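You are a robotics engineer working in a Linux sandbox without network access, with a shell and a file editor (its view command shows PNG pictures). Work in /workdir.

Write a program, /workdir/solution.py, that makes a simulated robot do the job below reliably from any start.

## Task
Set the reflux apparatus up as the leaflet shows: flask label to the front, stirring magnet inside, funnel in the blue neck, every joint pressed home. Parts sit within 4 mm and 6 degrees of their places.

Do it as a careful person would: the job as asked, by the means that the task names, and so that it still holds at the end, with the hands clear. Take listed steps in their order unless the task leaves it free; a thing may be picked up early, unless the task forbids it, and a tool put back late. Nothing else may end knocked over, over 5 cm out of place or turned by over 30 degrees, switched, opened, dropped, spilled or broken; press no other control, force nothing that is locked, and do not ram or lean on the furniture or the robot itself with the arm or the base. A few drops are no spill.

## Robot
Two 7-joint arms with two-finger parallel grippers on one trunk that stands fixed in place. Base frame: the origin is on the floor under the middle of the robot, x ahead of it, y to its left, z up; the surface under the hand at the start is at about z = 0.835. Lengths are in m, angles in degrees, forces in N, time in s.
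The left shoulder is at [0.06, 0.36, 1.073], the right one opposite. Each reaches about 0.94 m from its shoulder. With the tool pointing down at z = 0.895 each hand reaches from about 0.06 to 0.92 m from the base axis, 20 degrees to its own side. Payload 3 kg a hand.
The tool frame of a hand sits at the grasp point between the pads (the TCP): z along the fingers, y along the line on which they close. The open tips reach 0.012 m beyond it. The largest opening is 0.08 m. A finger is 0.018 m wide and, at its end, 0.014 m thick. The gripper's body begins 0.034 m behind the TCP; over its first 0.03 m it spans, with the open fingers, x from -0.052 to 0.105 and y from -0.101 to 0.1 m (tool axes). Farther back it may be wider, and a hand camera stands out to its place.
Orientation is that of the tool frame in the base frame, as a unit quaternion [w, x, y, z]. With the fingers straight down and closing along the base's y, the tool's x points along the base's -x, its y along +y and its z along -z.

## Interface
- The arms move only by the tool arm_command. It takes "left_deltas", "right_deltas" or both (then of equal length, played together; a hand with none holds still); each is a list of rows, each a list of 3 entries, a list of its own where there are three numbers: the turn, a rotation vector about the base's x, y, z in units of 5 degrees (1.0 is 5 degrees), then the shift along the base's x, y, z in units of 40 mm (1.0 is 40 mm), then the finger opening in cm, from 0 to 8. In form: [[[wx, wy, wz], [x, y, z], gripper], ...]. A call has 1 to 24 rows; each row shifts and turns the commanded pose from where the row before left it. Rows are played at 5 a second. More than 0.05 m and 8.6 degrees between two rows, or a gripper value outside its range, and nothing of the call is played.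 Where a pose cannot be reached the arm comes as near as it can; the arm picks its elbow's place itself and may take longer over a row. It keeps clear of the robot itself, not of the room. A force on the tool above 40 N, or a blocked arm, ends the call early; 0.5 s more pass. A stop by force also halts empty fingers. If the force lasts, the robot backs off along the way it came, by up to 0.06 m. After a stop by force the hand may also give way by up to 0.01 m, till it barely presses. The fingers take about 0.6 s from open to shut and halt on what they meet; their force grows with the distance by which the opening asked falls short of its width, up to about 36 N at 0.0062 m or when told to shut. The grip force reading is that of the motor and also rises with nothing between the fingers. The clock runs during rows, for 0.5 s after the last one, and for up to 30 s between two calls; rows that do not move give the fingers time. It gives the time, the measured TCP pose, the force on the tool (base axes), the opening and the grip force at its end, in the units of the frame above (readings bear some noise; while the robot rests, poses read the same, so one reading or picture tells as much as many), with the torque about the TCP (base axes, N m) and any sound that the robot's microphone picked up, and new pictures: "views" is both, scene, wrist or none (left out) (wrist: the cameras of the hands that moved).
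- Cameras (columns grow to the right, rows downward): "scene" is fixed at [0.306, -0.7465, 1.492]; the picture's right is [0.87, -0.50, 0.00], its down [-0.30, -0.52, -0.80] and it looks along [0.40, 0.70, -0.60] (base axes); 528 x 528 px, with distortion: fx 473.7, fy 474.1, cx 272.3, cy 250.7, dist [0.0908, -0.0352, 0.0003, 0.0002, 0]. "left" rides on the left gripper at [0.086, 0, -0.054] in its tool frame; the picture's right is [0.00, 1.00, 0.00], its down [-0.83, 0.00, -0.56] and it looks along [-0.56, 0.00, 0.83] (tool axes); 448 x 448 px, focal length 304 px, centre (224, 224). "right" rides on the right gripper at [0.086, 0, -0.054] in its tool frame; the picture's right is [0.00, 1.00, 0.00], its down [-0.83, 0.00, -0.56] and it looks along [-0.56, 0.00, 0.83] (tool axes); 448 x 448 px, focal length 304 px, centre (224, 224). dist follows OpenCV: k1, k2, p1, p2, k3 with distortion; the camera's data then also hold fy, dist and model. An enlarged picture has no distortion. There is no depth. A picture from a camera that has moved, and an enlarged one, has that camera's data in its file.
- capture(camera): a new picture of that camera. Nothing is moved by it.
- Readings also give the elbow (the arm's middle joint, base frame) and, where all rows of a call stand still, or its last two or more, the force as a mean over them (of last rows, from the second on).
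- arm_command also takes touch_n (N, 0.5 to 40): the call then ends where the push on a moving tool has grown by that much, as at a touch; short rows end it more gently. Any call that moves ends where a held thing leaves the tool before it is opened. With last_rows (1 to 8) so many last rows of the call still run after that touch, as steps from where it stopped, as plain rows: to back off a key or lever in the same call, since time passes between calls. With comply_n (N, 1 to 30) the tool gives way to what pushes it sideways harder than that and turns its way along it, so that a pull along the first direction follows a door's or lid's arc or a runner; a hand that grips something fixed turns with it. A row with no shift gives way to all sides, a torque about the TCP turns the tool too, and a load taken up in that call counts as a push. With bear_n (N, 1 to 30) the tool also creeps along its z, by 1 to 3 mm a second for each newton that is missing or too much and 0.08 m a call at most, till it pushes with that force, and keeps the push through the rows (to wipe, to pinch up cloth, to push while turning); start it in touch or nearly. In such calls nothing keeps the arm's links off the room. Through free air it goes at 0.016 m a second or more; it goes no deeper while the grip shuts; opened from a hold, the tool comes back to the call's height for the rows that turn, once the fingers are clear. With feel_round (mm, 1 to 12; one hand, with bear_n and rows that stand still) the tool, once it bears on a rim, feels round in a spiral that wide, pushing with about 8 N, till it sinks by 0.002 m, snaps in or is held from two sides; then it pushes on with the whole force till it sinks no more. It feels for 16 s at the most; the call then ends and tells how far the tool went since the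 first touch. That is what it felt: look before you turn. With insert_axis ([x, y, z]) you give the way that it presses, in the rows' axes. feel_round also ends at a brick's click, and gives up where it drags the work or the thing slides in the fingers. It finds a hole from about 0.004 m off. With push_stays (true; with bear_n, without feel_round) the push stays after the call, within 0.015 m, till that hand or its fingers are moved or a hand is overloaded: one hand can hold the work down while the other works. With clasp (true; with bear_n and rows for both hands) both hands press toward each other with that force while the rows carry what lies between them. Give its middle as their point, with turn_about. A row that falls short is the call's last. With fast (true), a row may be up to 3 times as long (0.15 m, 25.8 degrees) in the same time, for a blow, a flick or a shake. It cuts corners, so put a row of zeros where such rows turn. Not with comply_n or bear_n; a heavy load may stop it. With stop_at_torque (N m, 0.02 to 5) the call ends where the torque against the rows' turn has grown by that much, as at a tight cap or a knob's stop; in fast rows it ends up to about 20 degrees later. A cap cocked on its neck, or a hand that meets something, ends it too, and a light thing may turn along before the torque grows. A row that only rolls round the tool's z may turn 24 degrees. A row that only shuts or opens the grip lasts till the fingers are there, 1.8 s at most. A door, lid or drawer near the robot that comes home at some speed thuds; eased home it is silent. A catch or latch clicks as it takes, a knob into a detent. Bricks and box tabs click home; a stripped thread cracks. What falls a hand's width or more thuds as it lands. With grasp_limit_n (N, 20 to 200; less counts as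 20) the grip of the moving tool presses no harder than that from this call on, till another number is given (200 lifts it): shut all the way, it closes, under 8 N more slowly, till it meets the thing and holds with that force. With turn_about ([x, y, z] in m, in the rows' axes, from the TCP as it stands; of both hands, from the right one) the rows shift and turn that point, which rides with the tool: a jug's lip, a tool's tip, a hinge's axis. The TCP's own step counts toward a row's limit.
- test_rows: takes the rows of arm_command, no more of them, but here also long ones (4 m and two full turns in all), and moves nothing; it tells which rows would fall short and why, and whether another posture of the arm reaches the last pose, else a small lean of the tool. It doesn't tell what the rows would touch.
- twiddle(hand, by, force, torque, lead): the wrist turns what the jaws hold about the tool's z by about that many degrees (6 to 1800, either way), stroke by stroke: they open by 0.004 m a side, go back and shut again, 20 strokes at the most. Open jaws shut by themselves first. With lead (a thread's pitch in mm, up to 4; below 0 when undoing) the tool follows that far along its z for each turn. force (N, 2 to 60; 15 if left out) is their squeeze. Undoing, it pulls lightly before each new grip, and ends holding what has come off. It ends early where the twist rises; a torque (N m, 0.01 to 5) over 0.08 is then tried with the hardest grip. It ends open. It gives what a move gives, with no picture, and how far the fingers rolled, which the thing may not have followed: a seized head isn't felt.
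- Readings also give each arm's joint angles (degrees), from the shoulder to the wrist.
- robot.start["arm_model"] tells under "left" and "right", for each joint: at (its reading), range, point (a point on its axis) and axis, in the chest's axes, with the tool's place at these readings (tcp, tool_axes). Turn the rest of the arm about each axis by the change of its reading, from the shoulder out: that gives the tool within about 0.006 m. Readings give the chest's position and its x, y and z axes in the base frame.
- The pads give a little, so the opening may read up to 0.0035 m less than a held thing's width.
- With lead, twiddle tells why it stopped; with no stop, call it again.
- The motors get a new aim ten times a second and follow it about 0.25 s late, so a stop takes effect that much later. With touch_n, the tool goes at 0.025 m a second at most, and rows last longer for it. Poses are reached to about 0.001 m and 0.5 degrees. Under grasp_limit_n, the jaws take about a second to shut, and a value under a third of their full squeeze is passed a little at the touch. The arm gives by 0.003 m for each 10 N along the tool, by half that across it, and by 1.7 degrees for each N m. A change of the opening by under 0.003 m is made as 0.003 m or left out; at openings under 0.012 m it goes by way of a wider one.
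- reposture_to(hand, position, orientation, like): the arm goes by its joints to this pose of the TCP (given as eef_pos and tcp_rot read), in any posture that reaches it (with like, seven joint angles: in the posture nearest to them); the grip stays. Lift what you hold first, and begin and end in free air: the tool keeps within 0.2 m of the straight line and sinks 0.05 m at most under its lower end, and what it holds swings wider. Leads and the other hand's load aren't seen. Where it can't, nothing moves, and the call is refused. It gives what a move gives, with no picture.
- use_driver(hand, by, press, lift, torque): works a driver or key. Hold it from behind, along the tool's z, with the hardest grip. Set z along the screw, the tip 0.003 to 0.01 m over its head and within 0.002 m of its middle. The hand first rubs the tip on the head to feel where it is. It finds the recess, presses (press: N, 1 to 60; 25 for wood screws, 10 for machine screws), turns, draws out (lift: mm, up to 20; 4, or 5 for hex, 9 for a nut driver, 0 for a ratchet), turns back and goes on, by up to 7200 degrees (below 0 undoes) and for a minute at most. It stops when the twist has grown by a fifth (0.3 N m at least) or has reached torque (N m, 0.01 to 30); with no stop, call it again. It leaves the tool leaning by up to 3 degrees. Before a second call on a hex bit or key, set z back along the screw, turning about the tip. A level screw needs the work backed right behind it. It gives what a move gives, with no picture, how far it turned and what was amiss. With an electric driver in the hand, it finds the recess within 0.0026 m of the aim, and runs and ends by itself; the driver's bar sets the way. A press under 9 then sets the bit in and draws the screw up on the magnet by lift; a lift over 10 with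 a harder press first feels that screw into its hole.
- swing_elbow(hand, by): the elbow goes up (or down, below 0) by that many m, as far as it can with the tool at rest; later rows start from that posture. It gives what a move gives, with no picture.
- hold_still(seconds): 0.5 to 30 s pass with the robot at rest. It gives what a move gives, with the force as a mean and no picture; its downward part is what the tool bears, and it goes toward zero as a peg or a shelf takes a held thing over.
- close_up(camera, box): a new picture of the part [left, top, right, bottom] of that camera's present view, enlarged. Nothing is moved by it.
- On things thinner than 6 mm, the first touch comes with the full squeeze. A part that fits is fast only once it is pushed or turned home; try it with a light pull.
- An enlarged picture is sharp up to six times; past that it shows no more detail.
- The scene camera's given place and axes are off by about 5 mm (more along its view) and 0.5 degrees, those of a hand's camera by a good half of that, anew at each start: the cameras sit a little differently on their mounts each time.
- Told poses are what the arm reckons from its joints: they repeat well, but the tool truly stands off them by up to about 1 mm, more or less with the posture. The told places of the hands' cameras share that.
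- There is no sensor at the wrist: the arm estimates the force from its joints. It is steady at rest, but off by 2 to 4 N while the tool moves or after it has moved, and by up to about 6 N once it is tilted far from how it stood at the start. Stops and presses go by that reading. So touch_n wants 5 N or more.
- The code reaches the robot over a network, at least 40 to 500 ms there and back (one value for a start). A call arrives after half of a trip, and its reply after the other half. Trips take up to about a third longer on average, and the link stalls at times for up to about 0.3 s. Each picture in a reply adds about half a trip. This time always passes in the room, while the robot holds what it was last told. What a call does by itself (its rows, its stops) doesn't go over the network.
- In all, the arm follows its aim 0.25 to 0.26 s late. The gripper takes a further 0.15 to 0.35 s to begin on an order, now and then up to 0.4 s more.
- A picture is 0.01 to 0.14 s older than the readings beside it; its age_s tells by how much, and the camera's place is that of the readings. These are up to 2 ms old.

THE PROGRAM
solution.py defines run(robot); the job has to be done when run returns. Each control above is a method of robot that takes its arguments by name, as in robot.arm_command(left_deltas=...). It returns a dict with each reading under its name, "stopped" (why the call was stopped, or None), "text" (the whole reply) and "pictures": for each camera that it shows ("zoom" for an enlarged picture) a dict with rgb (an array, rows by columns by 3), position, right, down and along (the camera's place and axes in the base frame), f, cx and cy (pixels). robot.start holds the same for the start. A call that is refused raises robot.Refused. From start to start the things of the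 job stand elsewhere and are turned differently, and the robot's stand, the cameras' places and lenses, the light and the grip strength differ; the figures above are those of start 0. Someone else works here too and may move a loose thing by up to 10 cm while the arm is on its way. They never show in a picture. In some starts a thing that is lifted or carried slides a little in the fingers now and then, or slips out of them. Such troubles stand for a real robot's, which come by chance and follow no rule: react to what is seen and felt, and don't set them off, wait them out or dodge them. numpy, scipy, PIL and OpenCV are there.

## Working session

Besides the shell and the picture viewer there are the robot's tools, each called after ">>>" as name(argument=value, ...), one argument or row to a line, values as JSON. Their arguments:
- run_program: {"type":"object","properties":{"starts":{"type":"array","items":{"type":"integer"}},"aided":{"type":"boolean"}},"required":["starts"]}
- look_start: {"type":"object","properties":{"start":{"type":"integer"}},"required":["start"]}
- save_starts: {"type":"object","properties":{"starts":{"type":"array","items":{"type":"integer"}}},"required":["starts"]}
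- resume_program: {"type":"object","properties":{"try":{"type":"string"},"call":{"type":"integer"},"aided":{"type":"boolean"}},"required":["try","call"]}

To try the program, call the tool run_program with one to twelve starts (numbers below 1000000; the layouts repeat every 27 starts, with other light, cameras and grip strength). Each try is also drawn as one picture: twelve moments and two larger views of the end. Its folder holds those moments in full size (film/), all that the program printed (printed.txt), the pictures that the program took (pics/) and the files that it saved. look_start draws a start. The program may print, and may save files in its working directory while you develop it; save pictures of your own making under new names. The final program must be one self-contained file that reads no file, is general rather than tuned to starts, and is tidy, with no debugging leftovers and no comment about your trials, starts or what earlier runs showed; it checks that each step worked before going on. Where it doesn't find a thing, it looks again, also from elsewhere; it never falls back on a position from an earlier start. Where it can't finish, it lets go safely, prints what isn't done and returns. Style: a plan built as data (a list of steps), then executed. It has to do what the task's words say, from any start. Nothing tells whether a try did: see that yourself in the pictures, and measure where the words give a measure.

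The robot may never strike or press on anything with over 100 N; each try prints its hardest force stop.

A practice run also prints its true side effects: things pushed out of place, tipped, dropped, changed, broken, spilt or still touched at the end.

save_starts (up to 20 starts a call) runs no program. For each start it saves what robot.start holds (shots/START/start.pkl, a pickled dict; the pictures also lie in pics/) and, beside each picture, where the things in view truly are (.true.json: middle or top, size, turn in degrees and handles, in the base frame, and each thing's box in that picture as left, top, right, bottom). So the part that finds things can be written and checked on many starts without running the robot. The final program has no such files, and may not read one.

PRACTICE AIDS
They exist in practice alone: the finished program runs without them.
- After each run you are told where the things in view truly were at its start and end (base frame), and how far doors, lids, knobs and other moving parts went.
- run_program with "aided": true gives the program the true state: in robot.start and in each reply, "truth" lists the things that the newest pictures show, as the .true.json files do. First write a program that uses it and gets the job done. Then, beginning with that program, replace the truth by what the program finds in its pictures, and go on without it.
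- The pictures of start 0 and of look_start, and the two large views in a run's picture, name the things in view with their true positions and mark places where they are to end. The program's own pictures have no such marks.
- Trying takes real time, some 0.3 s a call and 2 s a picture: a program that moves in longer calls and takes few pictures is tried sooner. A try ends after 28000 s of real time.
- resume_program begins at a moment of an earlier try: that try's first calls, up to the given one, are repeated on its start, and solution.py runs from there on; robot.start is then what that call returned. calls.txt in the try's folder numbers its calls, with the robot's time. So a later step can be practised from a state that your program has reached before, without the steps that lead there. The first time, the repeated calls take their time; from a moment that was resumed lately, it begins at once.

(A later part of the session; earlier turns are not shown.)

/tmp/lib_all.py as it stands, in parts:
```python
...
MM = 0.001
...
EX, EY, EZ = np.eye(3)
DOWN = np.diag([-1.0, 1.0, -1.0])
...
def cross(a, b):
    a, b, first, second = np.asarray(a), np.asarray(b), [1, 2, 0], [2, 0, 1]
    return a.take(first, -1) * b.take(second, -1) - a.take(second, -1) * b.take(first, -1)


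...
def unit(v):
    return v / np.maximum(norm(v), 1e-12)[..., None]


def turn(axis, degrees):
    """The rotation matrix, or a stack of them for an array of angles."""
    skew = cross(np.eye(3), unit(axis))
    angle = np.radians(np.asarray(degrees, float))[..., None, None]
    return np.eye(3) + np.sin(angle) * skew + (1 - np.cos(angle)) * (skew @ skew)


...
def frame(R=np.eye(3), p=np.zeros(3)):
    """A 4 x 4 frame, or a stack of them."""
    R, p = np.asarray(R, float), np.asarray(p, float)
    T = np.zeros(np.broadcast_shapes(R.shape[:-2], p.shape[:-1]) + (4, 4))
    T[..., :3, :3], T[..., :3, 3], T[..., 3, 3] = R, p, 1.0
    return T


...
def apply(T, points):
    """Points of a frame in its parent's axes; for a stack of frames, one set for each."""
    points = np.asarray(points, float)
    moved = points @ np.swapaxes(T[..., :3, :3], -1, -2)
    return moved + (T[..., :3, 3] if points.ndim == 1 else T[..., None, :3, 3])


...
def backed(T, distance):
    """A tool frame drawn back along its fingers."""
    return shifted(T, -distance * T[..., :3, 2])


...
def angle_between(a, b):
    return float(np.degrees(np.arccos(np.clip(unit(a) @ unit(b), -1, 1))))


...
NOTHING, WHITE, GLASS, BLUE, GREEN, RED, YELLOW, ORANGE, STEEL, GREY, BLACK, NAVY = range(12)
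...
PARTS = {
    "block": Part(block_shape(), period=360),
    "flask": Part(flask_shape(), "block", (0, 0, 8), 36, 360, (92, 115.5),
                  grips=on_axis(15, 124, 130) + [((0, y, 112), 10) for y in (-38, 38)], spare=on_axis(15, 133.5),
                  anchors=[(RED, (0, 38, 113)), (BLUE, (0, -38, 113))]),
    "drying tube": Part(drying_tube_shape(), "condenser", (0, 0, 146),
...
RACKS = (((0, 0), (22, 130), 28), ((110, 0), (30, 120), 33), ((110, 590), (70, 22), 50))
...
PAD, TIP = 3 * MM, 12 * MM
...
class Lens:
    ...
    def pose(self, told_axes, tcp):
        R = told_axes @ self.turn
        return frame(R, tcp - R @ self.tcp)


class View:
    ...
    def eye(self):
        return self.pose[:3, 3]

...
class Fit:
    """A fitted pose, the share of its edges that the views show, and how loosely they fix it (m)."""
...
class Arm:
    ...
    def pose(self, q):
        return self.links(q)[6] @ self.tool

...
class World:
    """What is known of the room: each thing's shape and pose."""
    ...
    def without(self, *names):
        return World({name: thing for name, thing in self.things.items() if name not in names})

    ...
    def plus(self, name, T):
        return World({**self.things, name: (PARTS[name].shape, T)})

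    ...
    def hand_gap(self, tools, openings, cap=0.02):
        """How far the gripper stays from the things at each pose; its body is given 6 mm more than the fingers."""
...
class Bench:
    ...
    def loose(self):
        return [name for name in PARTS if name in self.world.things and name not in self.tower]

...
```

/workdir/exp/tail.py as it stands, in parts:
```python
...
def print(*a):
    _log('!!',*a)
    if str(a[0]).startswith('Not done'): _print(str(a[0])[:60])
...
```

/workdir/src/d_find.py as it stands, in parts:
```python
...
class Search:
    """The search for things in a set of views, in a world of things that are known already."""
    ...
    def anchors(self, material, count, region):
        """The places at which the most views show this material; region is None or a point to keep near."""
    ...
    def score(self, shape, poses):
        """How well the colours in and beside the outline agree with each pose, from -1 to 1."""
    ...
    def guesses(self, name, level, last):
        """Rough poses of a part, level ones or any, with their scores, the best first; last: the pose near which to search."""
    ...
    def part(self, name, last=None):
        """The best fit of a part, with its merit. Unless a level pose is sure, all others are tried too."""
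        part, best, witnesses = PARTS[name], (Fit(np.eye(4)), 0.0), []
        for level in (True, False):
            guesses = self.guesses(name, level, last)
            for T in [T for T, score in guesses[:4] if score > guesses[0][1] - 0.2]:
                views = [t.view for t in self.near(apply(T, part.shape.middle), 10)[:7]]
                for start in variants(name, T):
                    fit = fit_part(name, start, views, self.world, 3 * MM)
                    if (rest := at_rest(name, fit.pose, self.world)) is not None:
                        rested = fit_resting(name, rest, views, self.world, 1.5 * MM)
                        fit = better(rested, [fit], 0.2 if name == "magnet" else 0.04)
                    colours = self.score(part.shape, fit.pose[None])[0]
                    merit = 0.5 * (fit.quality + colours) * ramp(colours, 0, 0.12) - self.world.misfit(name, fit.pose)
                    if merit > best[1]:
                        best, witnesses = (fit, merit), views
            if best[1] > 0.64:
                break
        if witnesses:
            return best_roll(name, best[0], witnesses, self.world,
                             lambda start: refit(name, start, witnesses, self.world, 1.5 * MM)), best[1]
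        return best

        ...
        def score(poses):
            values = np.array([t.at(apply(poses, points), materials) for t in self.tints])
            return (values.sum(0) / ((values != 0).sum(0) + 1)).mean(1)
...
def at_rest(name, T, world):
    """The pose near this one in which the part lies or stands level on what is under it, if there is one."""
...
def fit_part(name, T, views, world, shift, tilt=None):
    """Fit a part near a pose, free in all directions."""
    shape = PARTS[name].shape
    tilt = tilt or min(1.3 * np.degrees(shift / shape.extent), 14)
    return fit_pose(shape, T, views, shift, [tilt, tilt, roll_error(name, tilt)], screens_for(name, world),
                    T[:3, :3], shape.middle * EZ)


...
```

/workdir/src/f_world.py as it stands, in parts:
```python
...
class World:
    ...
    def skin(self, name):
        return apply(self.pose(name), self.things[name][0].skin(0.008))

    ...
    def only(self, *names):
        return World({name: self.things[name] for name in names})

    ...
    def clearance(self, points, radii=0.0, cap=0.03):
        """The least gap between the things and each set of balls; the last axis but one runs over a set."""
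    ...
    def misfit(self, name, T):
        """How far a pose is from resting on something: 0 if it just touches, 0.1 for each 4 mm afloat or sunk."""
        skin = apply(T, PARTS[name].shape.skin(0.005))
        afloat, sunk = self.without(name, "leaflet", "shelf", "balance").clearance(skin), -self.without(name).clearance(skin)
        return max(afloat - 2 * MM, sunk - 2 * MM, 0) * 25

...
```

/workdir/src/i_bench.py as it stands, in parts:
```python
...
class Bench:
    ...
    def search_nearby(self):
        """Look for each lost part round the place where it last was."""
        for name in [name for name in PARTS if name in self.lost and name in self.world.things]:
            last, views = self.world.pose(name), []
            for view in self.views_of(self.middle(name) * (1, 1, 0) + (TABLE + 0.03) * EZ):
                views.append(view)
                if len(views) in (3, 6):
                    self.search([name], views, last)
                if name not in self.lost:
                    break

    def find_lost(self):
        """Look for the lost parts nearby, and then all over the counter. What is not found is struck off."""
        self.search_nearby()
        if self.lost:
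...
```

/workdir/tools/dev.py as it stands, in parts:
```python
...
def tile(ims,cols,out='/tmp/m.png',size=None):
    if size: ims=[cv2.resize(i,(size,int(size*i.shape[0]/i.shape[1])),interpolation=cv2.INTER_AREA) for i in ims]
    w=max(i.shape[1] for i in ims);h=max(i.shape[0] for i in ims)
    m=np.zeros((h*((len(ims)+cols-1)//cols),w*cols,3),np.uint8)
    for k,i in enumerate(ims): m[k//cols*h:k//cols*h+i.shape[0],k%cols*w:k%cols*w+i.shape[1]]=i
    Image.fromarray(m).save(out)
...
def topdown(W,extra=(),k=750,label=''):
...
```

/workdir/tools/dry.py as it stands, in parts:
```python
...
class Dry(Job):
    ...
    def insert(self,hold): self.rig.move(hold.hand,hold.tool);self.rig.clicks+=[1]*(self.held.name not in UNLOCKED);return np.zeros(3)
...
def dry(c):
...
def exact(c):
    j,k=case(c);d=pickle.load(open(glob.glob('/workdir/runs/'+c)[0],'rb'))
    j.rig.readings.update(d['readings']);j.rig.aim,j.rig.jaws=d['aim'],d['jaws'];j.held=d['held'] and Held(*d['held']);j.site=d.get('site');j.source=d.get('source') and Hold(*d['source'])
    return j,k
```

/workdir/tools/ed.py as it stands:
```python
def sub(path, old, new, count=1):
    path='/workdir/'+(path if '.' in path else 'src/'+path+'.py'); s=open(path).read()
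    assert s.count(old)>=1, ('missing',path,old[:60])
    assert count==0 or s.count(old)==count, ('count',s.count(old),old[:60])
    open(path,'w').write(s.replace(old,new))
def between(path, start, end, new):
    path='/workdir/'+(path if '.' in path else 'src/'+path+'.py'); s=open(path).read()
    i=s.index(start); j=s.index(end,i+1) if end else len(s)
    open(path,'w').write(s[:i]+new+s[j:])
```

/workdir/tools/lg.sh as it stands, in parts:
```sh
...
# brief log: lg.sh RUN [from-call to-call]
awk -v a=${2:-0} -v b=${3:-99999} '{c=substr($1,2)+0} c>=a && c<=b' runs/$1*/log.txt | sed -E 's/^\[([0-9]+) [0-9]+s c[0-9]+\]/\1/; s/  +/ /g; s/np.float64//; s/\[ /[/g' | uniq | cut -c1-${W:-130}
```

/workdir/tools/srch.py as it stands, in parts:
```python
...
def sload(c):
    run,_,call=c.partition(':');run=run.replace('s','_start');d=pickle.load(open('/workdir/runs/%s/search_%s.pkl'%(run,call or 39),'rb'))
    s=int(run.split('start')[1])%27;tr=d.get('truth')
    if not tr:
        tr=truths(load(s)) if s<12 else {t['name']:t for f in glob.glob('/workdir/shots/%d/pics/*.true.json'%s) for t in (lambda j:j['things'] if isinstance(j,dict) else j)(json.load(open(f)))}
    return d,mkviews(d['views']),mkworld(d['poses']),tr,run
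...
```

View /tmp/m.png

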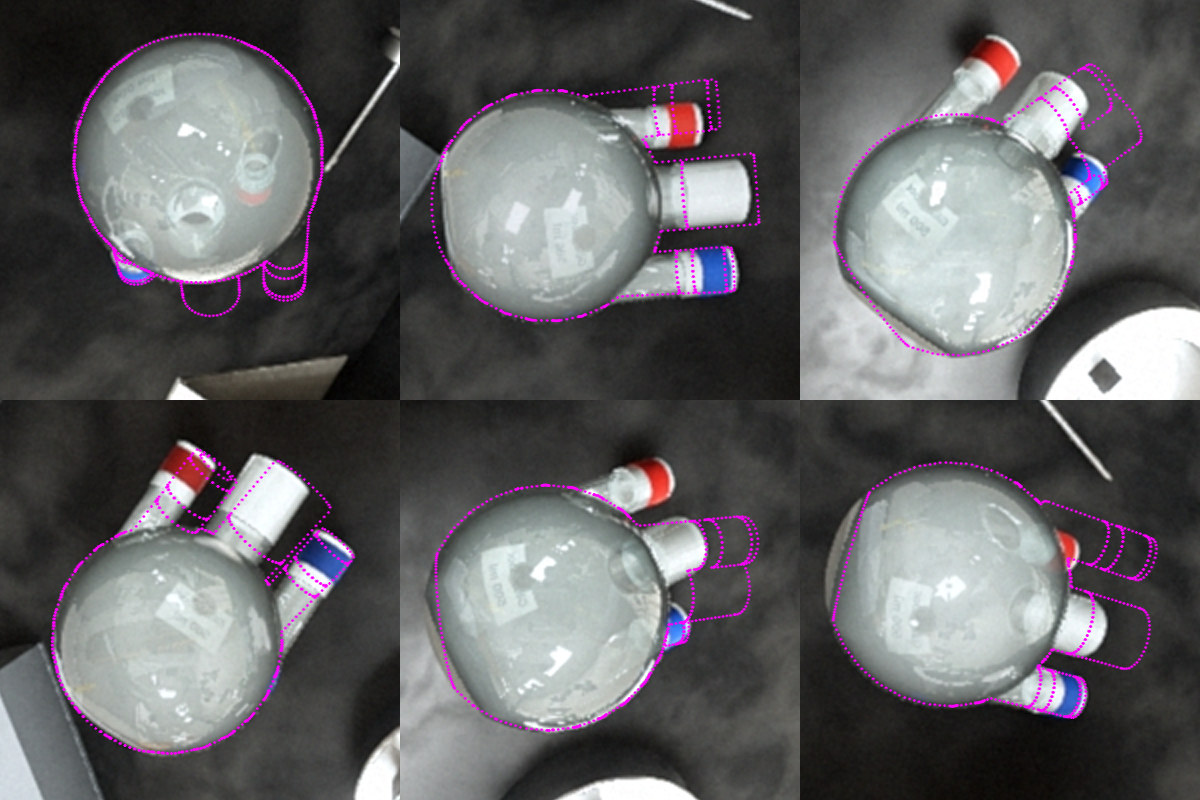

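```bash
cd /workdir && sed -n '/    def anchors/,/    def climb/p' src/d_find.py; sed -n '/^def spine/,/^def orientations/p' src/d_find.py; cat > /tmp/s61.py <<'E'
import sys; sys.argv=['x']
exec(open('/workdir/tools/srch.py').read())
d,V,W,tr,run=sload('038s61:364')
S=Search(V,W.without('flask'));P=PARTS['flask'];reg=apply(d['args'][0],P.shape.middle)
R=S.anchors(RED,6,reg);B=S.anchors(BLUE,6,reg);print(np.array(R),np.array(B))
def show(T): return '%s z%s y%s'%((apply(T,43.5*MM*EZ)*1e3).round(),T[:3,2].round(2),T[:3,1].round(2))
for lv in (True,False):
    for T,s in S.guesses('flask',lv,d['args'][0]): print(lv,'%.2f'%s,show(T))
c=np.array([.8085,.172,.8877])
f,m=S.part('flask',*d['args']);c=apply(f.pose,43.5*MM*EZ)
z=unit((R[0]+B[0])/2-c);y=unit(R[0]-B[0]);y=unit(y-z*(y@z));Rm=np.c_[np.cross(y,z),y,z];T=frame(Rm,c-z*.0435)
print('true',show(T),S.score(P.shape,T[None]),angle_between(z,EZ))
g=fit_part('flask',T,V,S.world,3*MM);print(g.quality,show(g.pose),S.score(P.shape,g.pose[None]),angle_between(g.pose[:3,2],EZ),at_rest('flask',g.pose,W) is not None)
E
OMP_NUM_THREADS=1 python3 -W ignore /tmp/s61.py
```

```text
    def anchors(self, material, count, region):
        """The places at which the most views show this material; region is None or a point to keep near."""
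        points, heights = [np.zeros((0, 3))], np.arange(4, 180, 4) * MM
        for tints in self.tints:
            inner = cv2.distanceTransform((tints.maps[..., material] > 40).astype(np.uint8), cv2.DIST_L2, 3)
            v, u = np.nonzero((inner > 1.5) & (inner >= cv2.dilate(inner, np.ones((5, 5)))))
            pick = self.rng.permutation(len(u))[:150]
            rays = tints.view.rays(np.c_[u[pick], v[pick]] + 0.5)
            rays = rays[rays[:, 2] < -0.2]
            line = tints.view.eye + rays[:, None] * ((TABLE + heights - tints.view.eye[2]) / rays[:, 2:])[..., None]
            best = self.agreement(line, material).argmax(1) if len(rays) else []
            points.append(line[np.arange(len(rays)), best])
        points = np.vstack(points)
        if region is not None:
            points = points[norm((points - region)[:, :2]) < 0.2]
        score, chosen = self.agreement(points, material), []
        while len(chosen) < count and len(score) and score.max() > 0.25:
            chosen.append(points[score.argmax()])
            score[norm(points - chosen[-1]) < (12 if material in HUES else 20) * MM] = -1
        return chosen

    def agreement(self, points, material):
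        around = np.vstack([np.zeros(3), np.eye(3), -np.eye(3)]) * 3 * MM
        values = np.array([t.at(points[..., None, :] + around[:1 if points.ndim > 2 else 7], material).mean(-1)
                           for t in self.tints])
        return values.sum(0) / ((values != 0).sum(0) + 1.5)

    def score(self, shape, poses):
        """How well the colours in and beside the outline agree with each pose, from -1 to 1."""
        outer, inner, normals, materials = probes(shape)
        outer, inner = apply(poses, outer), apply(poses, inner)
        worth = np.where(np.isin(materials, list(HUES)), 2.0, 1.0)
        sums = np.zeros((2, 2, len(poses)))
        for tints in self.near(inner.mean((0, 1)))[:7]:
            facing = unit(apply(inverse(poses), tints.view.eye) - shape.middle) @ normals.T
            for k, (points, kinds, weight) in enumerate(((inner, materials, ramp(facing, -0.3, 0) * (1.1 - facing) * worth),
                                                         (outer, NOTHING, ramp(abs(facing), 0.4, 0.1)))):
                values = tints.at(points, kinds)
                sums[k] += [dot(weight, x) / weight.sum(1) for x in (values, values != 0)]
        sunk = np.maximum(TABLE - inner[..., 2].min(1), 0)
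        return [0.6, 0.4] @ (sums[:, 0] / (sums[:, 1] + 0.8)) - sunk / (20 * MM)

    def climb(self, part, T, level):
def spine(shape):
    """A few points well inside a shape, and their materials."""
    rows = []
    for cone in shape.cones:
        count = int(round(cone[6] / (6 * MM)))
        rows += [[*(cone[:3] + cone[3:6] * cone[6] * (k + 0.5) / count), cone[9]] for k in range(count)]
    rows = np.array(rows + [[*T[:3, 3], material] for T, _, material in shape.boxes[:1]])
    rows = rows[np.unique(np.linspace(0, len(rows) - 1, 8).astype(int))]
    return rows[:, :3], rows[:, 3].astype(int)


@functools.cache
def probes(shape, count=160):
    """Pairs of points just outside and just inside a shape, with their normals and the materials within."""
    rng, skin = np.random.default_rng(0), shape.skin(0.002)
    points = skin[rng.integers(len(skin), size=4000)] + 4 * MM * unit(rng.standard_normal((4000, 3)))
    points = points[shape.distance(points) > 1.5 * MM]
    normals = unit(np.stack([shape.distance(points + d) - shape.distance(points - d) for d in np.eye(3) * MM], 1))
    surface = points - normals * shape.distance(points)[:, None]
    features, chosen = np.c_[surface / shape.extent, 0.4 * normals], [0]
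    gaps = np.full(len(points), np.inf)
    for _ in range(count - 1):
        gaps = np.minimum(gaps, norm(features - features[chosen[-1]]))
        chosen.append(gaps.argmax())
    surface, normals = surface[chosen], normals[chosen]
    inner = surface - 2 * MM * normals
    materials = np.array([shape.cast(p + 3 * MM * n, -n[None])[1][0] for p, n in zip(inner, normals)])
    kept = materials != NOTHING
    return (surface + 2.5 * MM * normals)[kept], inner[kept], normals[kept], materials[kept]


@functools.cache
def orientations(name, level):
[[0.885 0.147 0.863]
 [0.873 0.142 0.863]] [[0.821 0.093 0.867]
 [0.829 0.097 0.859]]
True 0.31 [809. 168. 889.] z[ 0.59 -0.68 -0.43] y[ 0.76  0.65 -0.  ]
True 0.26 [802. 167. 886.] z[ 0.59 -0.81 -0.03] y[0.58 0.4  0.71]
False 0.31 [809. 167. 889.] z[ 0.59 -0.67 -0.46] y[0.75 0.66 0.  ]
False 0.31 [807. 169. 884.] z[ 0.61 -0.69 -0.38] y[ 0.75  0.66 -0.  ]
False 0.25 [803. 167. 887.] z[ 0.57 -0.82 -0.03] y[0.58 0.37 0.73]
False 0.21 [803. 168. 887.] z[ 0.67 -0.73 -0.12] y[0.7  0.57 0.43]
true [807. 170. 887.] z[ 0.64 -0.7  -0.31] y[ 0.73  0.68 -0.03] [0.177] 107.83057546203149
0.7029979208847417 [807. 170. 887.] z[ 0.61 -0.67 -0.42] y[ 0.74  0.67 -0.  ] [0.288] 115.06581022666428 True
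```

```bash
cd /workdir && sed -n '/    def misfit/,/^$/p' src/f_world.py; cat > /tmp/s61.py <<'E'
import sys; sys.argv=['x']
exec(open('/workdir/tools/srch.py').read())
def show(T): return '%s z%s y%s'%((apply(T,43.5*MM*EZ)*1e3).round(),T[:3,2].round(2),T[:3,1].round(2))
_f=fit_part
def fit_part(n,T,*a):
    r=_f(n,T,*a);print('  fit',show(T),'->',show(r.pose),'q%.2f'%r.quality,'col%.2f'%S.score(P.shape,r.pose[None])[0],'mis%.2f'%S.world.misfit(n,r.pose));return r
P=PARTS['flask']
for c in (364,332,402):
    d,V,W,tr,run=sload('038s61:%d'%c)
    S=Search(V,W.without('flask'));print(c)
    f,m=S.part('flask',*d['args']);print(show(f.pose),f.quality,m)
E
OMP_NUM_THREADS=1 python3 -W ignore /tmp/s61.py
```

```text
    def misfit(self, name, T):
        """How far a pose is from resting on something: 0 if it just touches, 0.1 for each 4 mm afloat or sunk."""
        skin = apply(T, PARTS[name].shape.skin(0.005))
        afloat, sunk = self.without(name, "leaflet", "shelf", "balance").clearance(skin), -self.without(name).clearance(skin)
        return max(afloat - 2 * MM, sunk - 2 * MM, 0) * 25

364
  fit [808. 169. 888.] z[ 0.61 -0.67 -0.43] y[ 0.74  0.67 -0.  ] -> [807. 170. 887.] z[ 0.61 -0.67 -0.42] y[ 0.74  0.67 -0.  ] q0.70 col0.29 mis0.34
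  fit [802. 167. 886.] z[ 0.59 -0.81 -0.03] y[0.58 0.4  0.71] -> [808. 170. 886.] z[ 0.55 -0.84 -0.06] y[0.64 0.37 0.67] q0.44 col0.16 mis0.00
  fit [806. 168. 885.] z[ 0.64 -0.66 -0.39] y[0.73 0.69 0.02] -> [807. 170. 887.] z[ 0.61 -0.67 -0.42] y[ 0.74  0.67 -0.  ] q0.70 col0.29 mis0.34
  fit [811. 169. 891.] z[ 0.56 -0.68 -0.47] y[ 0.76  0.65 -0.05] -> [807. 170. 887.] z[ 0.61 -0.67 -0.43] y[ 0.74  0.67 -0.  ] q0.70 col0.29 mis0.34
  fit [803. 167. 885.] z[ 0.59 -0.81 -0.02] y[0.58 0.41 0.7 ] -> [809. 170. 886.] z[ 0.54 -0.84 -0.05] y[0.64 0.37 0.67] q0.42 col0.15 mis0.00
  fit [809. 167. 888.] z[ 0.61 -0.76 -0.23] y[0.76 0.47 0.44] -> [809. 170. 886.] z[ 0.61 -0.77 -0.22] y[0.77 0.5  0.39] q0.47 col0.19 mis0.30
  fit [808. 170. 886.] z[ 0.55 -0.84 -0.06] y[0.78 0.48 0.41] -> [809. 170. 886.] z[ 0.57 -0.82 -0.08] y[0.76 0.49 0.43] q0.40 col0.17 mis0.01
  fit [808. 170. 886.] z[ 0.55 -0.84 -0.06] y[0.74 0.45 0.5 ] -> [809. 170. 886.] z[ 0.56 -0.82 -0.08] y[0.73 0.45 0.52] q0.42 col0.17 mis0.00
  fit [808. 170. 886.] z[ 0.55 -0.84 -0.06] y[0.7  0.41 0.59] -> [809. 170. 886.] z[ 0.55 -0.83 -0.09] y[0.71 0.41 0.58] q0.43 col0.15 mis0.03
  fit [808. 170. 886.] z[ 0.55 -0.84 -0.06] y[0.58 0.33 0.74] -> [807. 170. 887.] z[ 0.53 -0.85 -0.05] y[0.6  0.33 0.73] q0.41 col0.13 mis0.00
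  fit [808. 170. 886.] z[ 0.55 -0.84 -0.06] y[0.52 0.28 0.81] -> [809. 170. 886.] z[ 0.55 -0.83 -0.05] y[0.49 0.28 0.82] q0.39 col0.07 mis0.00
  fit [808. 170. 886.] z[ 0.55 -0.84 -0.06] y[0.45 0.23 0.87] -> [807. 170. 887.] z[ 0.57 -0.82 -0.07] y[0.43 0.22 0.87] q0.39 col0.05 mis0.00
[808. 170. 886.] z[ 0.55 -0.84 -0.06] y[0.64 0.37 0.67] 0.4366662732127475 0.29670898587340255
332
  fit [807. 167. 889.] z[ 0.62 -0.65 -0.43] y[ 0.73  0.69 -0.  ] -> [807. 169. 886.] z[ 0.61 -0.67 -0.41] y[0.74 0.67 0.  ] q0.77 col0.32 mis0.34
  fit [807. 167. 892.] z[ 0.52 -0.85 -0.09] y[0.67 0.34 0.66] -> [807. 169. 885.] z[ 0.56 -0.82 -0.07] y[0.66 0.39 0.64] q0.48 col0.23 mis0.00
  fit [807. 167. 887.] z[-0.09 -0.99  0.09] y[-0.37  0.11  0.92] -> [807. 169. 886.] z[-0.05 -1.    0.07] y[-0.4   0.09  0.91] q0.47 col0.20 mis0.00
  fit [807. 167. 885.] z[ 0.89 -0.44  0.08] y[ 0.21  0.24 -0.95] -> [807. 169. 886.] z[ 0.89 -0.44  0.08] y[ 0.22  0.27 -0.94] q0.49 col0.20 mis0.00
  fit [807. 169. 885.] z[ 0.56 -0.82 -0.07] y[0.78 0.5  0.37] -> [809. 170. 885.] z[ 0.58 -0.81 -0.11] y[0.77 0.5  0.39] q0.47 col0.30 mis0.12
  fit [807. 169. 885.] z[ 0.56 -0.82 -0.07] y[0.75 0.47 0.47] -> [807. 169. 885.] z[ 0.59 -0.8  -0.09] y[0.73 0.49 0.48] q0.48 col0.25 mis0.05
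  fit [807. 169. 885.] z[ 0.56 -0.82 -0.07] y[0.71 0.44 0.56] -> [807. 169. 886.] z[ 0.58 -0.81 -0.07] y[0.7  0.45 0.56] q0.48 col0.25 mis0.00
  fit [807. 169. 885.] z[ 0.56 -0.82 -0.07] y[0.6  0.35 0.72] -> [807. 169. 885.] z[ 0.55 -0.83 -0.04] y[0.61 0.37 0.7 ] q0.48 col0.22 mis0.00
  fit [807. 169. 885.] z[ 0.56 -0.82 -0.07] y[0.54 0.3  0.79] -> [807. 169. 885.] z[ 0.56 -0.82 -0.09] y[0.55 0.29 0.79] q0.46 col0.17 mis0.04
  fit [807. 169. 885.] z[ 0.56 -0.82 -0.07] y[0.47 0.25 0.85] -> [807. 169. 886.] z[ 0.56 -0.82 -0.1 ] y[0.48 0.22 0.85] q0.46 col0.14 mis0.06
[807. 169. 885.] z[ 0.56 -0.82 -0.07] y[0.66 0.39 0.64] 0.48212174725619245 0.35712180452526393
402
  fit [803. 168. 889.] z[ 0.64 -0.63 -0.43] y[ 0.7   0.71 -0.  ] -> [807. 170. 887.] z[ 0.61 -0.67 -0.42] y[ 0.74  0.67 -0.01] q0.68 col0.17 mis0.34
  fit [812. 163. 892.] z[ 0.59 -0.68 -0.43] y[0.81 0.48 0.35] -> [810. 168. 885.] z[ 0.6  -0.68 -0.42] y[0.8  0.54 0.27] q0.44 col0.09 mis0.26
  fit [803. 170. 888.] z[ 0.61 -0.79 -0.04] y[0.09 0.03 1.  ] -> [808. 169. 883.] z[ 0.57 -0.82 -0.05] y[0.1  0.01 0.99] q0.40 col-0.07 mis0.19
  fit [804. 171. 888.] z[-0.1  -1.    0.02] y[-0.72  0.08  0.69] -> [807. 170. 887.] z[-0.07 -1.   -0.01] y[-0.73  0.05  0.69] q0.33 col0.10 mis0.00
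  fit [811. 166. 887.] z[ 0.75 -0.58 -0.33] y[ 0.49  0.81 -0.3 ] -> [808. 169. 884.] z[ 0.69 -0.67 -0.27] y[ 0.61  0.74 -0.29] q0.44 col0.07 mis0.32
  fit [802. 167. 887.] z[0.99 0.05 0.09] y[ 0.1  -0.62 -0.78] -> [807. 170. 887.] z[1.   0.02 0.05] y[ 0.05 -0.59 -0.8 ] q0.37 col0.07 mis0.00
  fit [802. 170. 886.] z[ 0.64 -0.77  0.01] y[0.05 0.05 1.  ] -> [809. 169. 885.] z[ 0.65 -0.76 -0.02] y[0.06 0.02 1.  ] q0.41 col0.07 mis0.24
  fit [807. 170. 887.] z[-0.07 -1.   -0.01] y[-0.48  0.03  0.88] -> [807. 170. 887.] z[-0.07 -1.    0.  ] y[-0.48  0.03  0.88] q0.36 col0.08 mis0.00
  fit [807. 170. 887.] z[-0.07 -1.   -0.01] y[-0.57  0.04  0.82] -> [807. 170. 887.] z[-0.06 -1.   -0.01] y[-0.57  0.03  0.82] q0.35 col0.10 mis0.00
  fit [807. 170. 887.] z[-0.07 -1.   -0.01] y[-0.65  0.04  0.76] -> [807. 170. 887.] z[-0.07 -1.    0.  ] y[-0.64  0.05  0.77] q0.33 col0.12 mis0.00
  fit [807. 170. 887.] z[-0.07 -1.   -0.01] y[-0.79  0.05  0.61] -> [807. 170. 887.] z[-0.06 -1.   -0.01] y[-0.79  0.04  0.61] q0.31 col0.08 mis0.00
  fit [807. 170. 887.] z[-0.07 -1.   -0.01] y[-0.85  0.06  0.52] -> [807. 169. 885.] z[-0.05 -1.    0.01] y[-0.85  0.05  0.52] q0.31 col0.04 mis0.01
  fit [807. 170. 887.] z[-0.07 -1.   -0.01] y[-0.9   0.06  0.43] -> [806. 169. 885.] z[-0.05 -1.    0.01] y[-0.9   0.05  0.43] q0.31 col0.05 mis0.00
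[807. 170. 887.] z[-0.07 -1.    0.  ] y[-0.48  0.03  0.88] 0.3633320498707962 0.17687644875466157
```

```bash
cd /workdir && cat > /tmp/s61.py <<'E'
import sys; sys.argv=['x']
exec(open('/workdir/tools/srch.py').read())
P=PARTS['flask']
d,V,W,tr,run=sload('038s61:364')
z=unit(np.array([.61,-.67,-.42]));y=unit(np.array([.74,.67,0]));y=unit(y-z*(y@z));T=frame(np.c_[np.cross(y,z),y,z],np.array([.807,.170,.887])-z*.0435)
sk=apply(T,P.shape.skin(.005))
for n in W.things: print(n,round(float(W.only(n).clearance(sk))*1e3,1),W.pose(n)[:3,3].round(3))
tile([topdown(W.without('flask'),[(P.shape,T)])],1)
print(RACKS)
E
OMP_NUM_THREADS=1 python3 -W ignore /tmp/s61.py; sed -n '/^class World/,/    def hand_gap/p' src/f_world.py
```

```text
counter -0.5 [ 0.625 -0.29   0.836]
racks 30.0 [ 0.625 -0.29   0.836]
balance 30.0 [ 0.625 -0.29   0.836]
shelf 30.0 [ 0.625 -0.29   0.836]
leaflet 30.0 [ 1.008 -0.23   0.834]
block 30.0 [0.68  0.047 0.835]
drying tube 30.0 [ 0.679 -0.355  0.847]
thermometer 30.0 [0.775 0.3   0.84 ]
bung 30.0 [ 0.619 -0.063  0.841]
stopper 30.0 [ 0.775 -0.241  0.841]
sleeve 30.0 [ 0.622 -0.333  0.862]
condenser 30.0 [ 0.866 -0.108  0.85 ]
adaptor 30.0 [ 0.627 -0.142  0.846]
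dial -15.6 [0.94  0.144 0.854]
magnet 30.0 [ 0.625 -0.39   0.868]
funnel 30.0 [ 0.81  -0.291  0.85 ]
flask -15.9 [0.783 0.206 0.888]
(((0, 0), (22, 130), 28), ((110, 0), (30, 120), 33), ((110, 590), (70, 22), 50))
class World:
    """What is known of the room: each thing's shape and pose."""

    def __init__(self, things=()):
        self.things = dict(things)

    def put(self, name, T):
        self.things[name] = (PARTS[name].shape, T)

    def pose(self, name):
        return self.things[name][1]

    def skin(self, name):
        return apply(self.pose(name), self.things[name][0].skin(0.008))

    def without(self, *names):
        return World({name: thing for name, thing in self.things.items() if name not in names})

    def only(self, *names):
        return World({name: self.things[name] for name in names})

    def plus(self, name, T):
        return World({**self.things, name: (PARTS[name].shape, T)})

    def joined(self, things):
        return World({**self.things, **things})

    def clearance(self, points, radii=0.0, cap=0.03):
        """The least gap between the things and each set of balls; the last axis but one runs over a set."""
        flat = points.reshape(-1, 3)
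        radii = np.broadcast_to(radii, points.shape[:-1]).ravel()
        gap = np.full(len(flat), cap)
        if len(flat) == 0:
            return np.zeros(points.shape[:-2])
        columns, reach = np.ascontiguousarray(flat.T), radii.max() + cap
        for shape, T in self.things.values():
            middle, half = apply(T, shape.middle), abs(T[:3, :3]) @ (shape.bounds[1] - shape.middle) + reach
            near = np.flatnonzero(abs(columns[2] - middle[2]) < half[2])
            for k in (1, 0):
                near = near[abs(columns[k, near] - middle[k]) < half[k]]
            if len(near):
                gap[near] = np.minimum(gap[near], shape.distance(apply(inverse(T), flat[near])) - radii[near])
        return gap.reshape(points.shape[:-1]).min(-1)

    def misfit(self, name, T):
        """How far a pose is from resting on something: 0 if it just touches, 0.1 for each 4 mm afloat or sunk."""
        skin = apply(T, PARTS[name].shape.skin(0.005))
        afloat, sunk = self.without(name, "leaflet", "shelf", "balance").clearance(skin), -self.without(name).clearance(skin)
        return max(afloat - 2 * MM, sunk - 2 * MM, 0) * 25

    def hand_gap(self, tools, openings, cap=0.02):
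```

```bash
cd /workdir && python3 - <<'E'
import sys; sys.path.insert(0,'tools')
from ed import *
sub('f_world','''    def misfit(self, name, T):
        """How far a pose is from resting on something: 0 if it just touches, 0.1 for each 4 mm afloat or sunk."""
        skin = apply(T, PARTS[name].shape.skin(0.005))
        afloat, sunk = self.without(name, "leaflet", "shelf", "balance").clearance(skin), -self.without(name).clearance(skin)
''','''    def misfit(self, name, T, yielding=()):
        """How far a pose is from resting on something: 0 if it just touches, 0.1 for each 4 mm afloat or sunk.

        yielding: the things that it may have pushed away.
        """
        skin = apply(T, PARTS[name].shape.skin(0.005))
        afloat = self.without(name, "leaflet", "shelf", "balance").clearance(skin)
        sunk = -self.without(name, *yielding).clearance(skin)
''')
sub('d_find','''        part, best, witnesses = PARTS[name], (Fit(np.eye(4)), 0.0), []
''','''        part, best, witnesses = PARTS[name], (Fit(np.eye(4)), 0.0), []
        yielding = () if last is None else set(PARTS) - {"block"}
''')
sub('d_find','''self.world.misfit(name, fit.pose)''','''self.world.misfit(name, fit.pose, yielding)''')
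sub('i_bench','''        """Look for each lost part round the place where it last was."""
        for name in [name for name in PARTS if name in self.lost and name in self.world.things]:
''','''        """Look for each lost part round the place where it last was. Those whose place it has taken are lost in turn."""
        for name in (name for name in PARTS if name in self.lost and name in self.world.things):
''')
sub('i_bench','''                if name not in self.lost:
                    break

    def find_lost''','''                if name not in self.lost:
                    self.lost |= {other for other in self.loose()
                                  if other != name and self.world.only(other).clearance(self.world.skin(name)) < -6 * MM}
                    break

    def find_lost''')
E
grep -n "^PAD\|^TIP\|PAD =\|^FINGER\|^PALM\|^CAMERA_BOX\|^HAND_" src/*.py; cat > /tmp/fl.py <<'E'
import sys; sys.argv=['x']
exec(open('/workdir/tools/dry.py').read())
j,k=exact('038_start61/sub_491.pkl');W=j.world;T=W.pose('flask');print(T[:3,2],T[:3,1],apply(T,133.5*MM*EZ))
for z in (130,132,133.5,135):
  for pitch in (60,70,75,80,85,90):
    row=[]
    for depth in (0,3.5,6.5):
        best=(-99,)
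        for roll in np.arange(0,360,7.5):
          for flip in (0,180):
            g=frame(turn(EZ,roll),(0,0,z*MM))@backed(frame(turn(EY,pitch)@DOWN@turn(EZ,flip)),PAD+depth*MM)
            t=T@g
            if t[2,2]>-0.4: continue
            a=World().plus('flask',T).hand_gap(t[None],.033,.01)[0];a2=World().plus('flask',T).hand_gap(t[None],.038,.01)[0];b=W.only('counter').hand_gap(t[None],.05,.01)[0]
            best=max(best,(round(min(a,a2,b)*1e3,1),round(a*1e3,1),round(a2*1e3,1),round(b*1e3,1),flip))
        row.append(best)
    print(z,pitch,row)
E
OMP_NUM_THREADS=1 python3 -W ignore /tmp/fl.py | sed 's/np.float64//g'
```

```text
src/b_parts.py:198:PAD, TIP = 3 * MM, 12 * MM
src/b_parts.py:200:PALM = [((-21, -101, -50), (21, 101, -34)), ((-26, -101, -70), (26, 101, -50)), ((-32, -101, -104), (32, 101, -70)),
src/b_parts.py:202:CAMERA_BOX = ((73, -14, -86), (113, 14, -49))
src/b_parts.py:203:FINGER = [((-8.7, 0, -6), (8.7, 14.4, 11)), ((-6, 0, 11), (6, 14, 12)), ((-10, 0, -34), (10, 14.4, -6)),
src/b_parts.py:205:FINGER_LINES = [((8.5, 9.45, -4), (8.5, 9.45, 8), EX, -EY, BLACK, GREY),
src/f_world.py:26:HAND_POINTS, HAND_RADII, HAND_MARGINS, HAND_SPREAD = hand_clusters()
src/h_rig.py:7:FINGER_BOXES = ([10, 290, 160, 440], [288, 290, 438, 440])
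[ 0.644 -0.63  -0.434] [ 0.696  0.718 -0.007] [0.856 0.135 0.849]
130 60 [((-5.2), (0.8), (0.1), (-5.2), 180), ((-5.3), (-2.8), (-5.3), (-4.1), 180), ((-4.4), (-2.2), (-4.4), (-2.4), 180)]
130 70 [((-5.2), (-2.8), (-5.2), (2.9), 180), ((-3.3), (-1.7), (-3.3), (-3.1), 180), ((-1.1), (0.2), (-1.0), (-1.1), 180)]
130 75 [((-5.3), (-2.8), (-5.3), (2.9), 180), ((-2.9), (-1.2), (-2.6), (-2.9), 180), ((-5.0), (-3.1), (-5.0), (-0.7), 180)]
130 80 [((-5.2), (-2.8), (-5.2), (3.1), 180), ((-4.6), (-2.3), (-4.6), (6.0), 180), ((-4.5), (-2.7), (-4.5), (-0.2), 180)]
130 85 [((-5.0), (-2.6), (-5.0), (3.4), 180), ((-4.9), (-2.5), (-4.9), (6.4), 180), ((-5.2), (-2.8), (-5.2), (8.9), 180)]
130 90 [((-4.7), (-2.4), (-4.7), (3.7), 0), ((-5.2), (-2.7), (-5.2), (6.9), 180), ((-5.1), (-2.6), (-5.1), (9.6), 180)]
132 60 [((-5.1), (0.9), (0.1), (-5.1), 180), ((-5.3), (-2.8), (-5.3), (-5.0), 180), ((-3.3), (1.0), (1.0), (-3.3), 180)]
132 70 [((-3.4), (-1.5), (-3.4), (2.0), 180), ((-4.0), (0.5), (-0.7), (-4.0), 180), ((0.6), (0.6), (0.6), (6.5), 180)]
132 75 [((-2.7), (-0.9), (-2.7), (2.1), 180), ((-3.7), (-0.2), (-1.5), (-3.7), 180), ((0.5), (0.5), (0.5), (7.0), 180)]
132 80 [((-2.0), (-0.4), (-2.0), (2.2), 180), ((-3.4), (-0.9), (-2.2), (-3.4), 180), ((0.5), (0.5), (0.5), (7.5), 180)]
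132 85 [((-1.3), (0.2), (-1.3), (2.5), 180), ((0.2), (0.2), (0.2), (5.5), 180), ((0.5), (0.5), (0.5), (8.1), 180)]
132 90 [((-0.8), (0.4), (-0.8), (2.8), 0), ((0.6), (0.6), (0.6), (6.0), 0), ((0.6), (0.6), (0.6), (8.7), 180)]
133.5 60 [((-5.7), (1.4), (1.1), (-5.7), 180), ((-5.0), (1.5), (3.8), (-5.0), 180), ((-3.9), (1.5), (2.5), (-3.9), 180)]
133.5 70 [((-3.4), (-1.5), (-3.4), (1.4), 180), ((1.1), (1.1), (1.1), (3.8), 180), ((1.5), (1.5), (2.1), (5.9), 180)]
133.5 75 [((0.3), (0.3), (0.3), (1.4), 180), ((1.2), (1.2), (1.2), (4.1), 180), ((1.5), (1.5), (2.0), (6.3), 180)]
133.5 80 [((0.8), (0.8), (0.8), (1.6), 180), ((1.5), (1.5), (1.5), (4.4), 180), ((1.5), (1.5), (2.0), (6.9), 180)]
133.5 85 [((1.4), (1.5), (1.4), (1.8), 180), ((1.6), (1.6), (1.7), (4.8), 180), ((1.5), (1.5), (2.0), (7.4), 180)]
133.5 90 [((0.8), (0.9), (0.8), (2.2), 0), ((1.5), (1.5), (2.1), (5.3), 0), ((1.6), (1.6), (2.1), (8.0), 0)]
135 60 [((-6.4), (1.5), (2.3), (-6.4), 180), ((-5.7), (1.5), (4.0), (-5.7), 180), ((-4.6), (1.5), (4.0), (-4.6), 180)]
135 70 [((0.7), (1.4), (1.4), (0.7), 180), ((1.5), (1.5), (2.6), (3.1), 180), ((1.5), (1.5), (3.6), (5.2), 180)]
135 75 [((0.8), (1.5), (1.8), (0.8), 180), ((1.6), (1.6), (2.7), (3.4), 180), ((1.5), (1.5), (3.5), (5.7), 180)]
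135 80 [((0.9), (1.5), (2.3), (0.9), 180), ((1.6), (1.6), (3.0), (3.8), 180), ((1.5), (1.5), (3.5), (6.2), 180)]
135 85 [((1.2), (1.6), (2.7), (1.2), 180), ((1.6), (1.6), (3.2), (4.2), 180), ((1.5), (1.5), (3.5), (6.8), 180)]
135 90 [((1.5), (1.7), (2.3), (1.5), 0), ((1.5), (1.5), (3.4), (4.7), 0), ((1.6), (1.6), (3.6), (7.4), 0)]
```

```bash
cd /workdir && for r in runs/03[4578]_start*; do echo -n "${r:5:3}s${r##*start}: "; grep -E "take flask|held flask|flask has slipped|left the tool|put_down flask" $r/log.txt | sed -E 's/^\[([0-9]+) [^]]*\] +/\1 /; s/take flask (l|r)[a-z]+ tilt([0-9]+) cost([0-9.]+) key\(([A-Z])[a-z]+, ([0-9]+).*/T\1\2k\5/; s/held flask q([0-9.]+) tip \[[^]]*\] ([0-9.]+)d w([0-9]+).*/h\2°w\3/; s/.*slipped.*/SLIP/; s/([0-9]+) .*left the tool.*/\1 LEFT/; s/put_down flask.*/put/' | cut -d' ' -f2- | uniq | tr '\n' ' ' | cut -c1-150; echo; done 2>/dev/null
```

```text
034s0: Tl54k18 h1.1°w29 h1.0°w29 

034s11: Tl0k0 h0.6°w28 h0.8°w28 

034s12: Tr49k63 h29.6°w27 put Tr30k12 h1.5°w27 h2.1°w27 h0.2°w27 

034s2: Tr63k12 h0.4°w30 h5.0°w29 h0.2°w29 

034s4: Tl49k18 h3.2°w29 put 

034s8: Tl0k0 h0.3°w30 h1.3°w30 

035s28: LEFT Tr49k153 h2.1°w20 h1.8°w20 h0.3°w20 h0.7°w20 

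035s30: Tr63k12 h38.6°w28 h0.2°w28 h0.5°w28 h0.2°w28 

035s31: Tl63k12 h1.2°w29 put Tr45k18 h0.5°w27 h0.6°w27 

035s32: Tl22k162 h0.5°w19 put Tr64k12 Tr45k69 h7.3°w29 h0.9°w29 

035s33: Tl63k12 h0.5°w29 put Tl0k45 h1.3°w28 h1.4°w28 

035s34: Tl16k168 h2.1°w19 put Tl0k45 h1.5°w30 h0.5°w30 

035s35: Tl0k0 h0.3°w30 h0.7°w30 

035s36: Tr49k18 h1.1°w30 h0.9°w30 

035s37: Tl19k177 h2.9°w19 put Tr34k69 h0.7°w28 h0.6°w28 

035s38: Tl0k0 h0.5°w28 

035s40: Tl43k66 h0.9°w29 h2.0°w29 h0.3°w29 

035s41: Tl77k6 h0.2°w28 put Tl0k45 h1.7°w29 h0.2°w29 

037s42: Tr0k0 h0.9°w27 h0.7°w27 

037s43: Tl15k6 h0.2°w30 h0.7°w30 

037s44: LEFT Tl23k165 h12.9°w19 put Tl0k0 h0.4°w27 h1.5°w27 LEFT 

037s45: Tr0k0 LEFT SLIP Tr0k0 h0.5°w30 h2.1°w30 LEFT 

037s46: Tl30k168 h3.1°w19 h2.9°w19 h0.3°w19 h0.7°w19 h0.8°w19 

037s47: Tr0k0 h0.8°w28 h0.7°w28 

037s48: Tr0k0 h0.6°w28 h0.8°w28 

037s49: Tl43k66 h1.7°w29 

037s50: Tl34k162 h0.1°w20 put Tl0k0 h0.5°w28 h0.9°w28 

037s51: Tr49k18 h0.3°w30 h0.9°w30 

037s52: Tr43k69 Tl30k176 h18.8°w18 put Tr0k0 h0.6°w30 

037s53: Tr32k69 h0.2°w28 h0.9°w28 

038s54: Tl54k18 h1.1°w29 h1.0°w29 LEFT 

038s55: Tl47k18 h0.5°w28 put Tl0k45 h0.7°w28 h1.1°w28 

038s56: Tr63k12 h0.8°w30 h0.6°w30 

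038s57: Tr35k69 h33.0°w28 h1.4°w28 

038s58: Tr49k63 h5.4°w29 put 

038s59: Tl34k162 h0.4°w19 put Tl0k0 LEFT SLIP Tl0k0 h0.4°w30 h0.6°w30 

038s60: Tl63k12 h2.0°w29 put Tl0k0 h0.3°w28 h0.8°w28 

038s61: Tl15k168 h0.8°w19 put LEFT SLIP Tl17k179 Tl14k177 Tl16k176 Tl15k179 

038s62: Tl0k0 Tl15k6 h0.3°w28 h0.2°w28 

038s63: Tr49k18 h1.0°w30 h1.2°w30 

038s64: Tl13k177 h0.5°w18 put Tr51k63 h1.0°w29 h0.8°w29 

038s65: Tl0k0 h0.5°w28 h0.9°w28 
```

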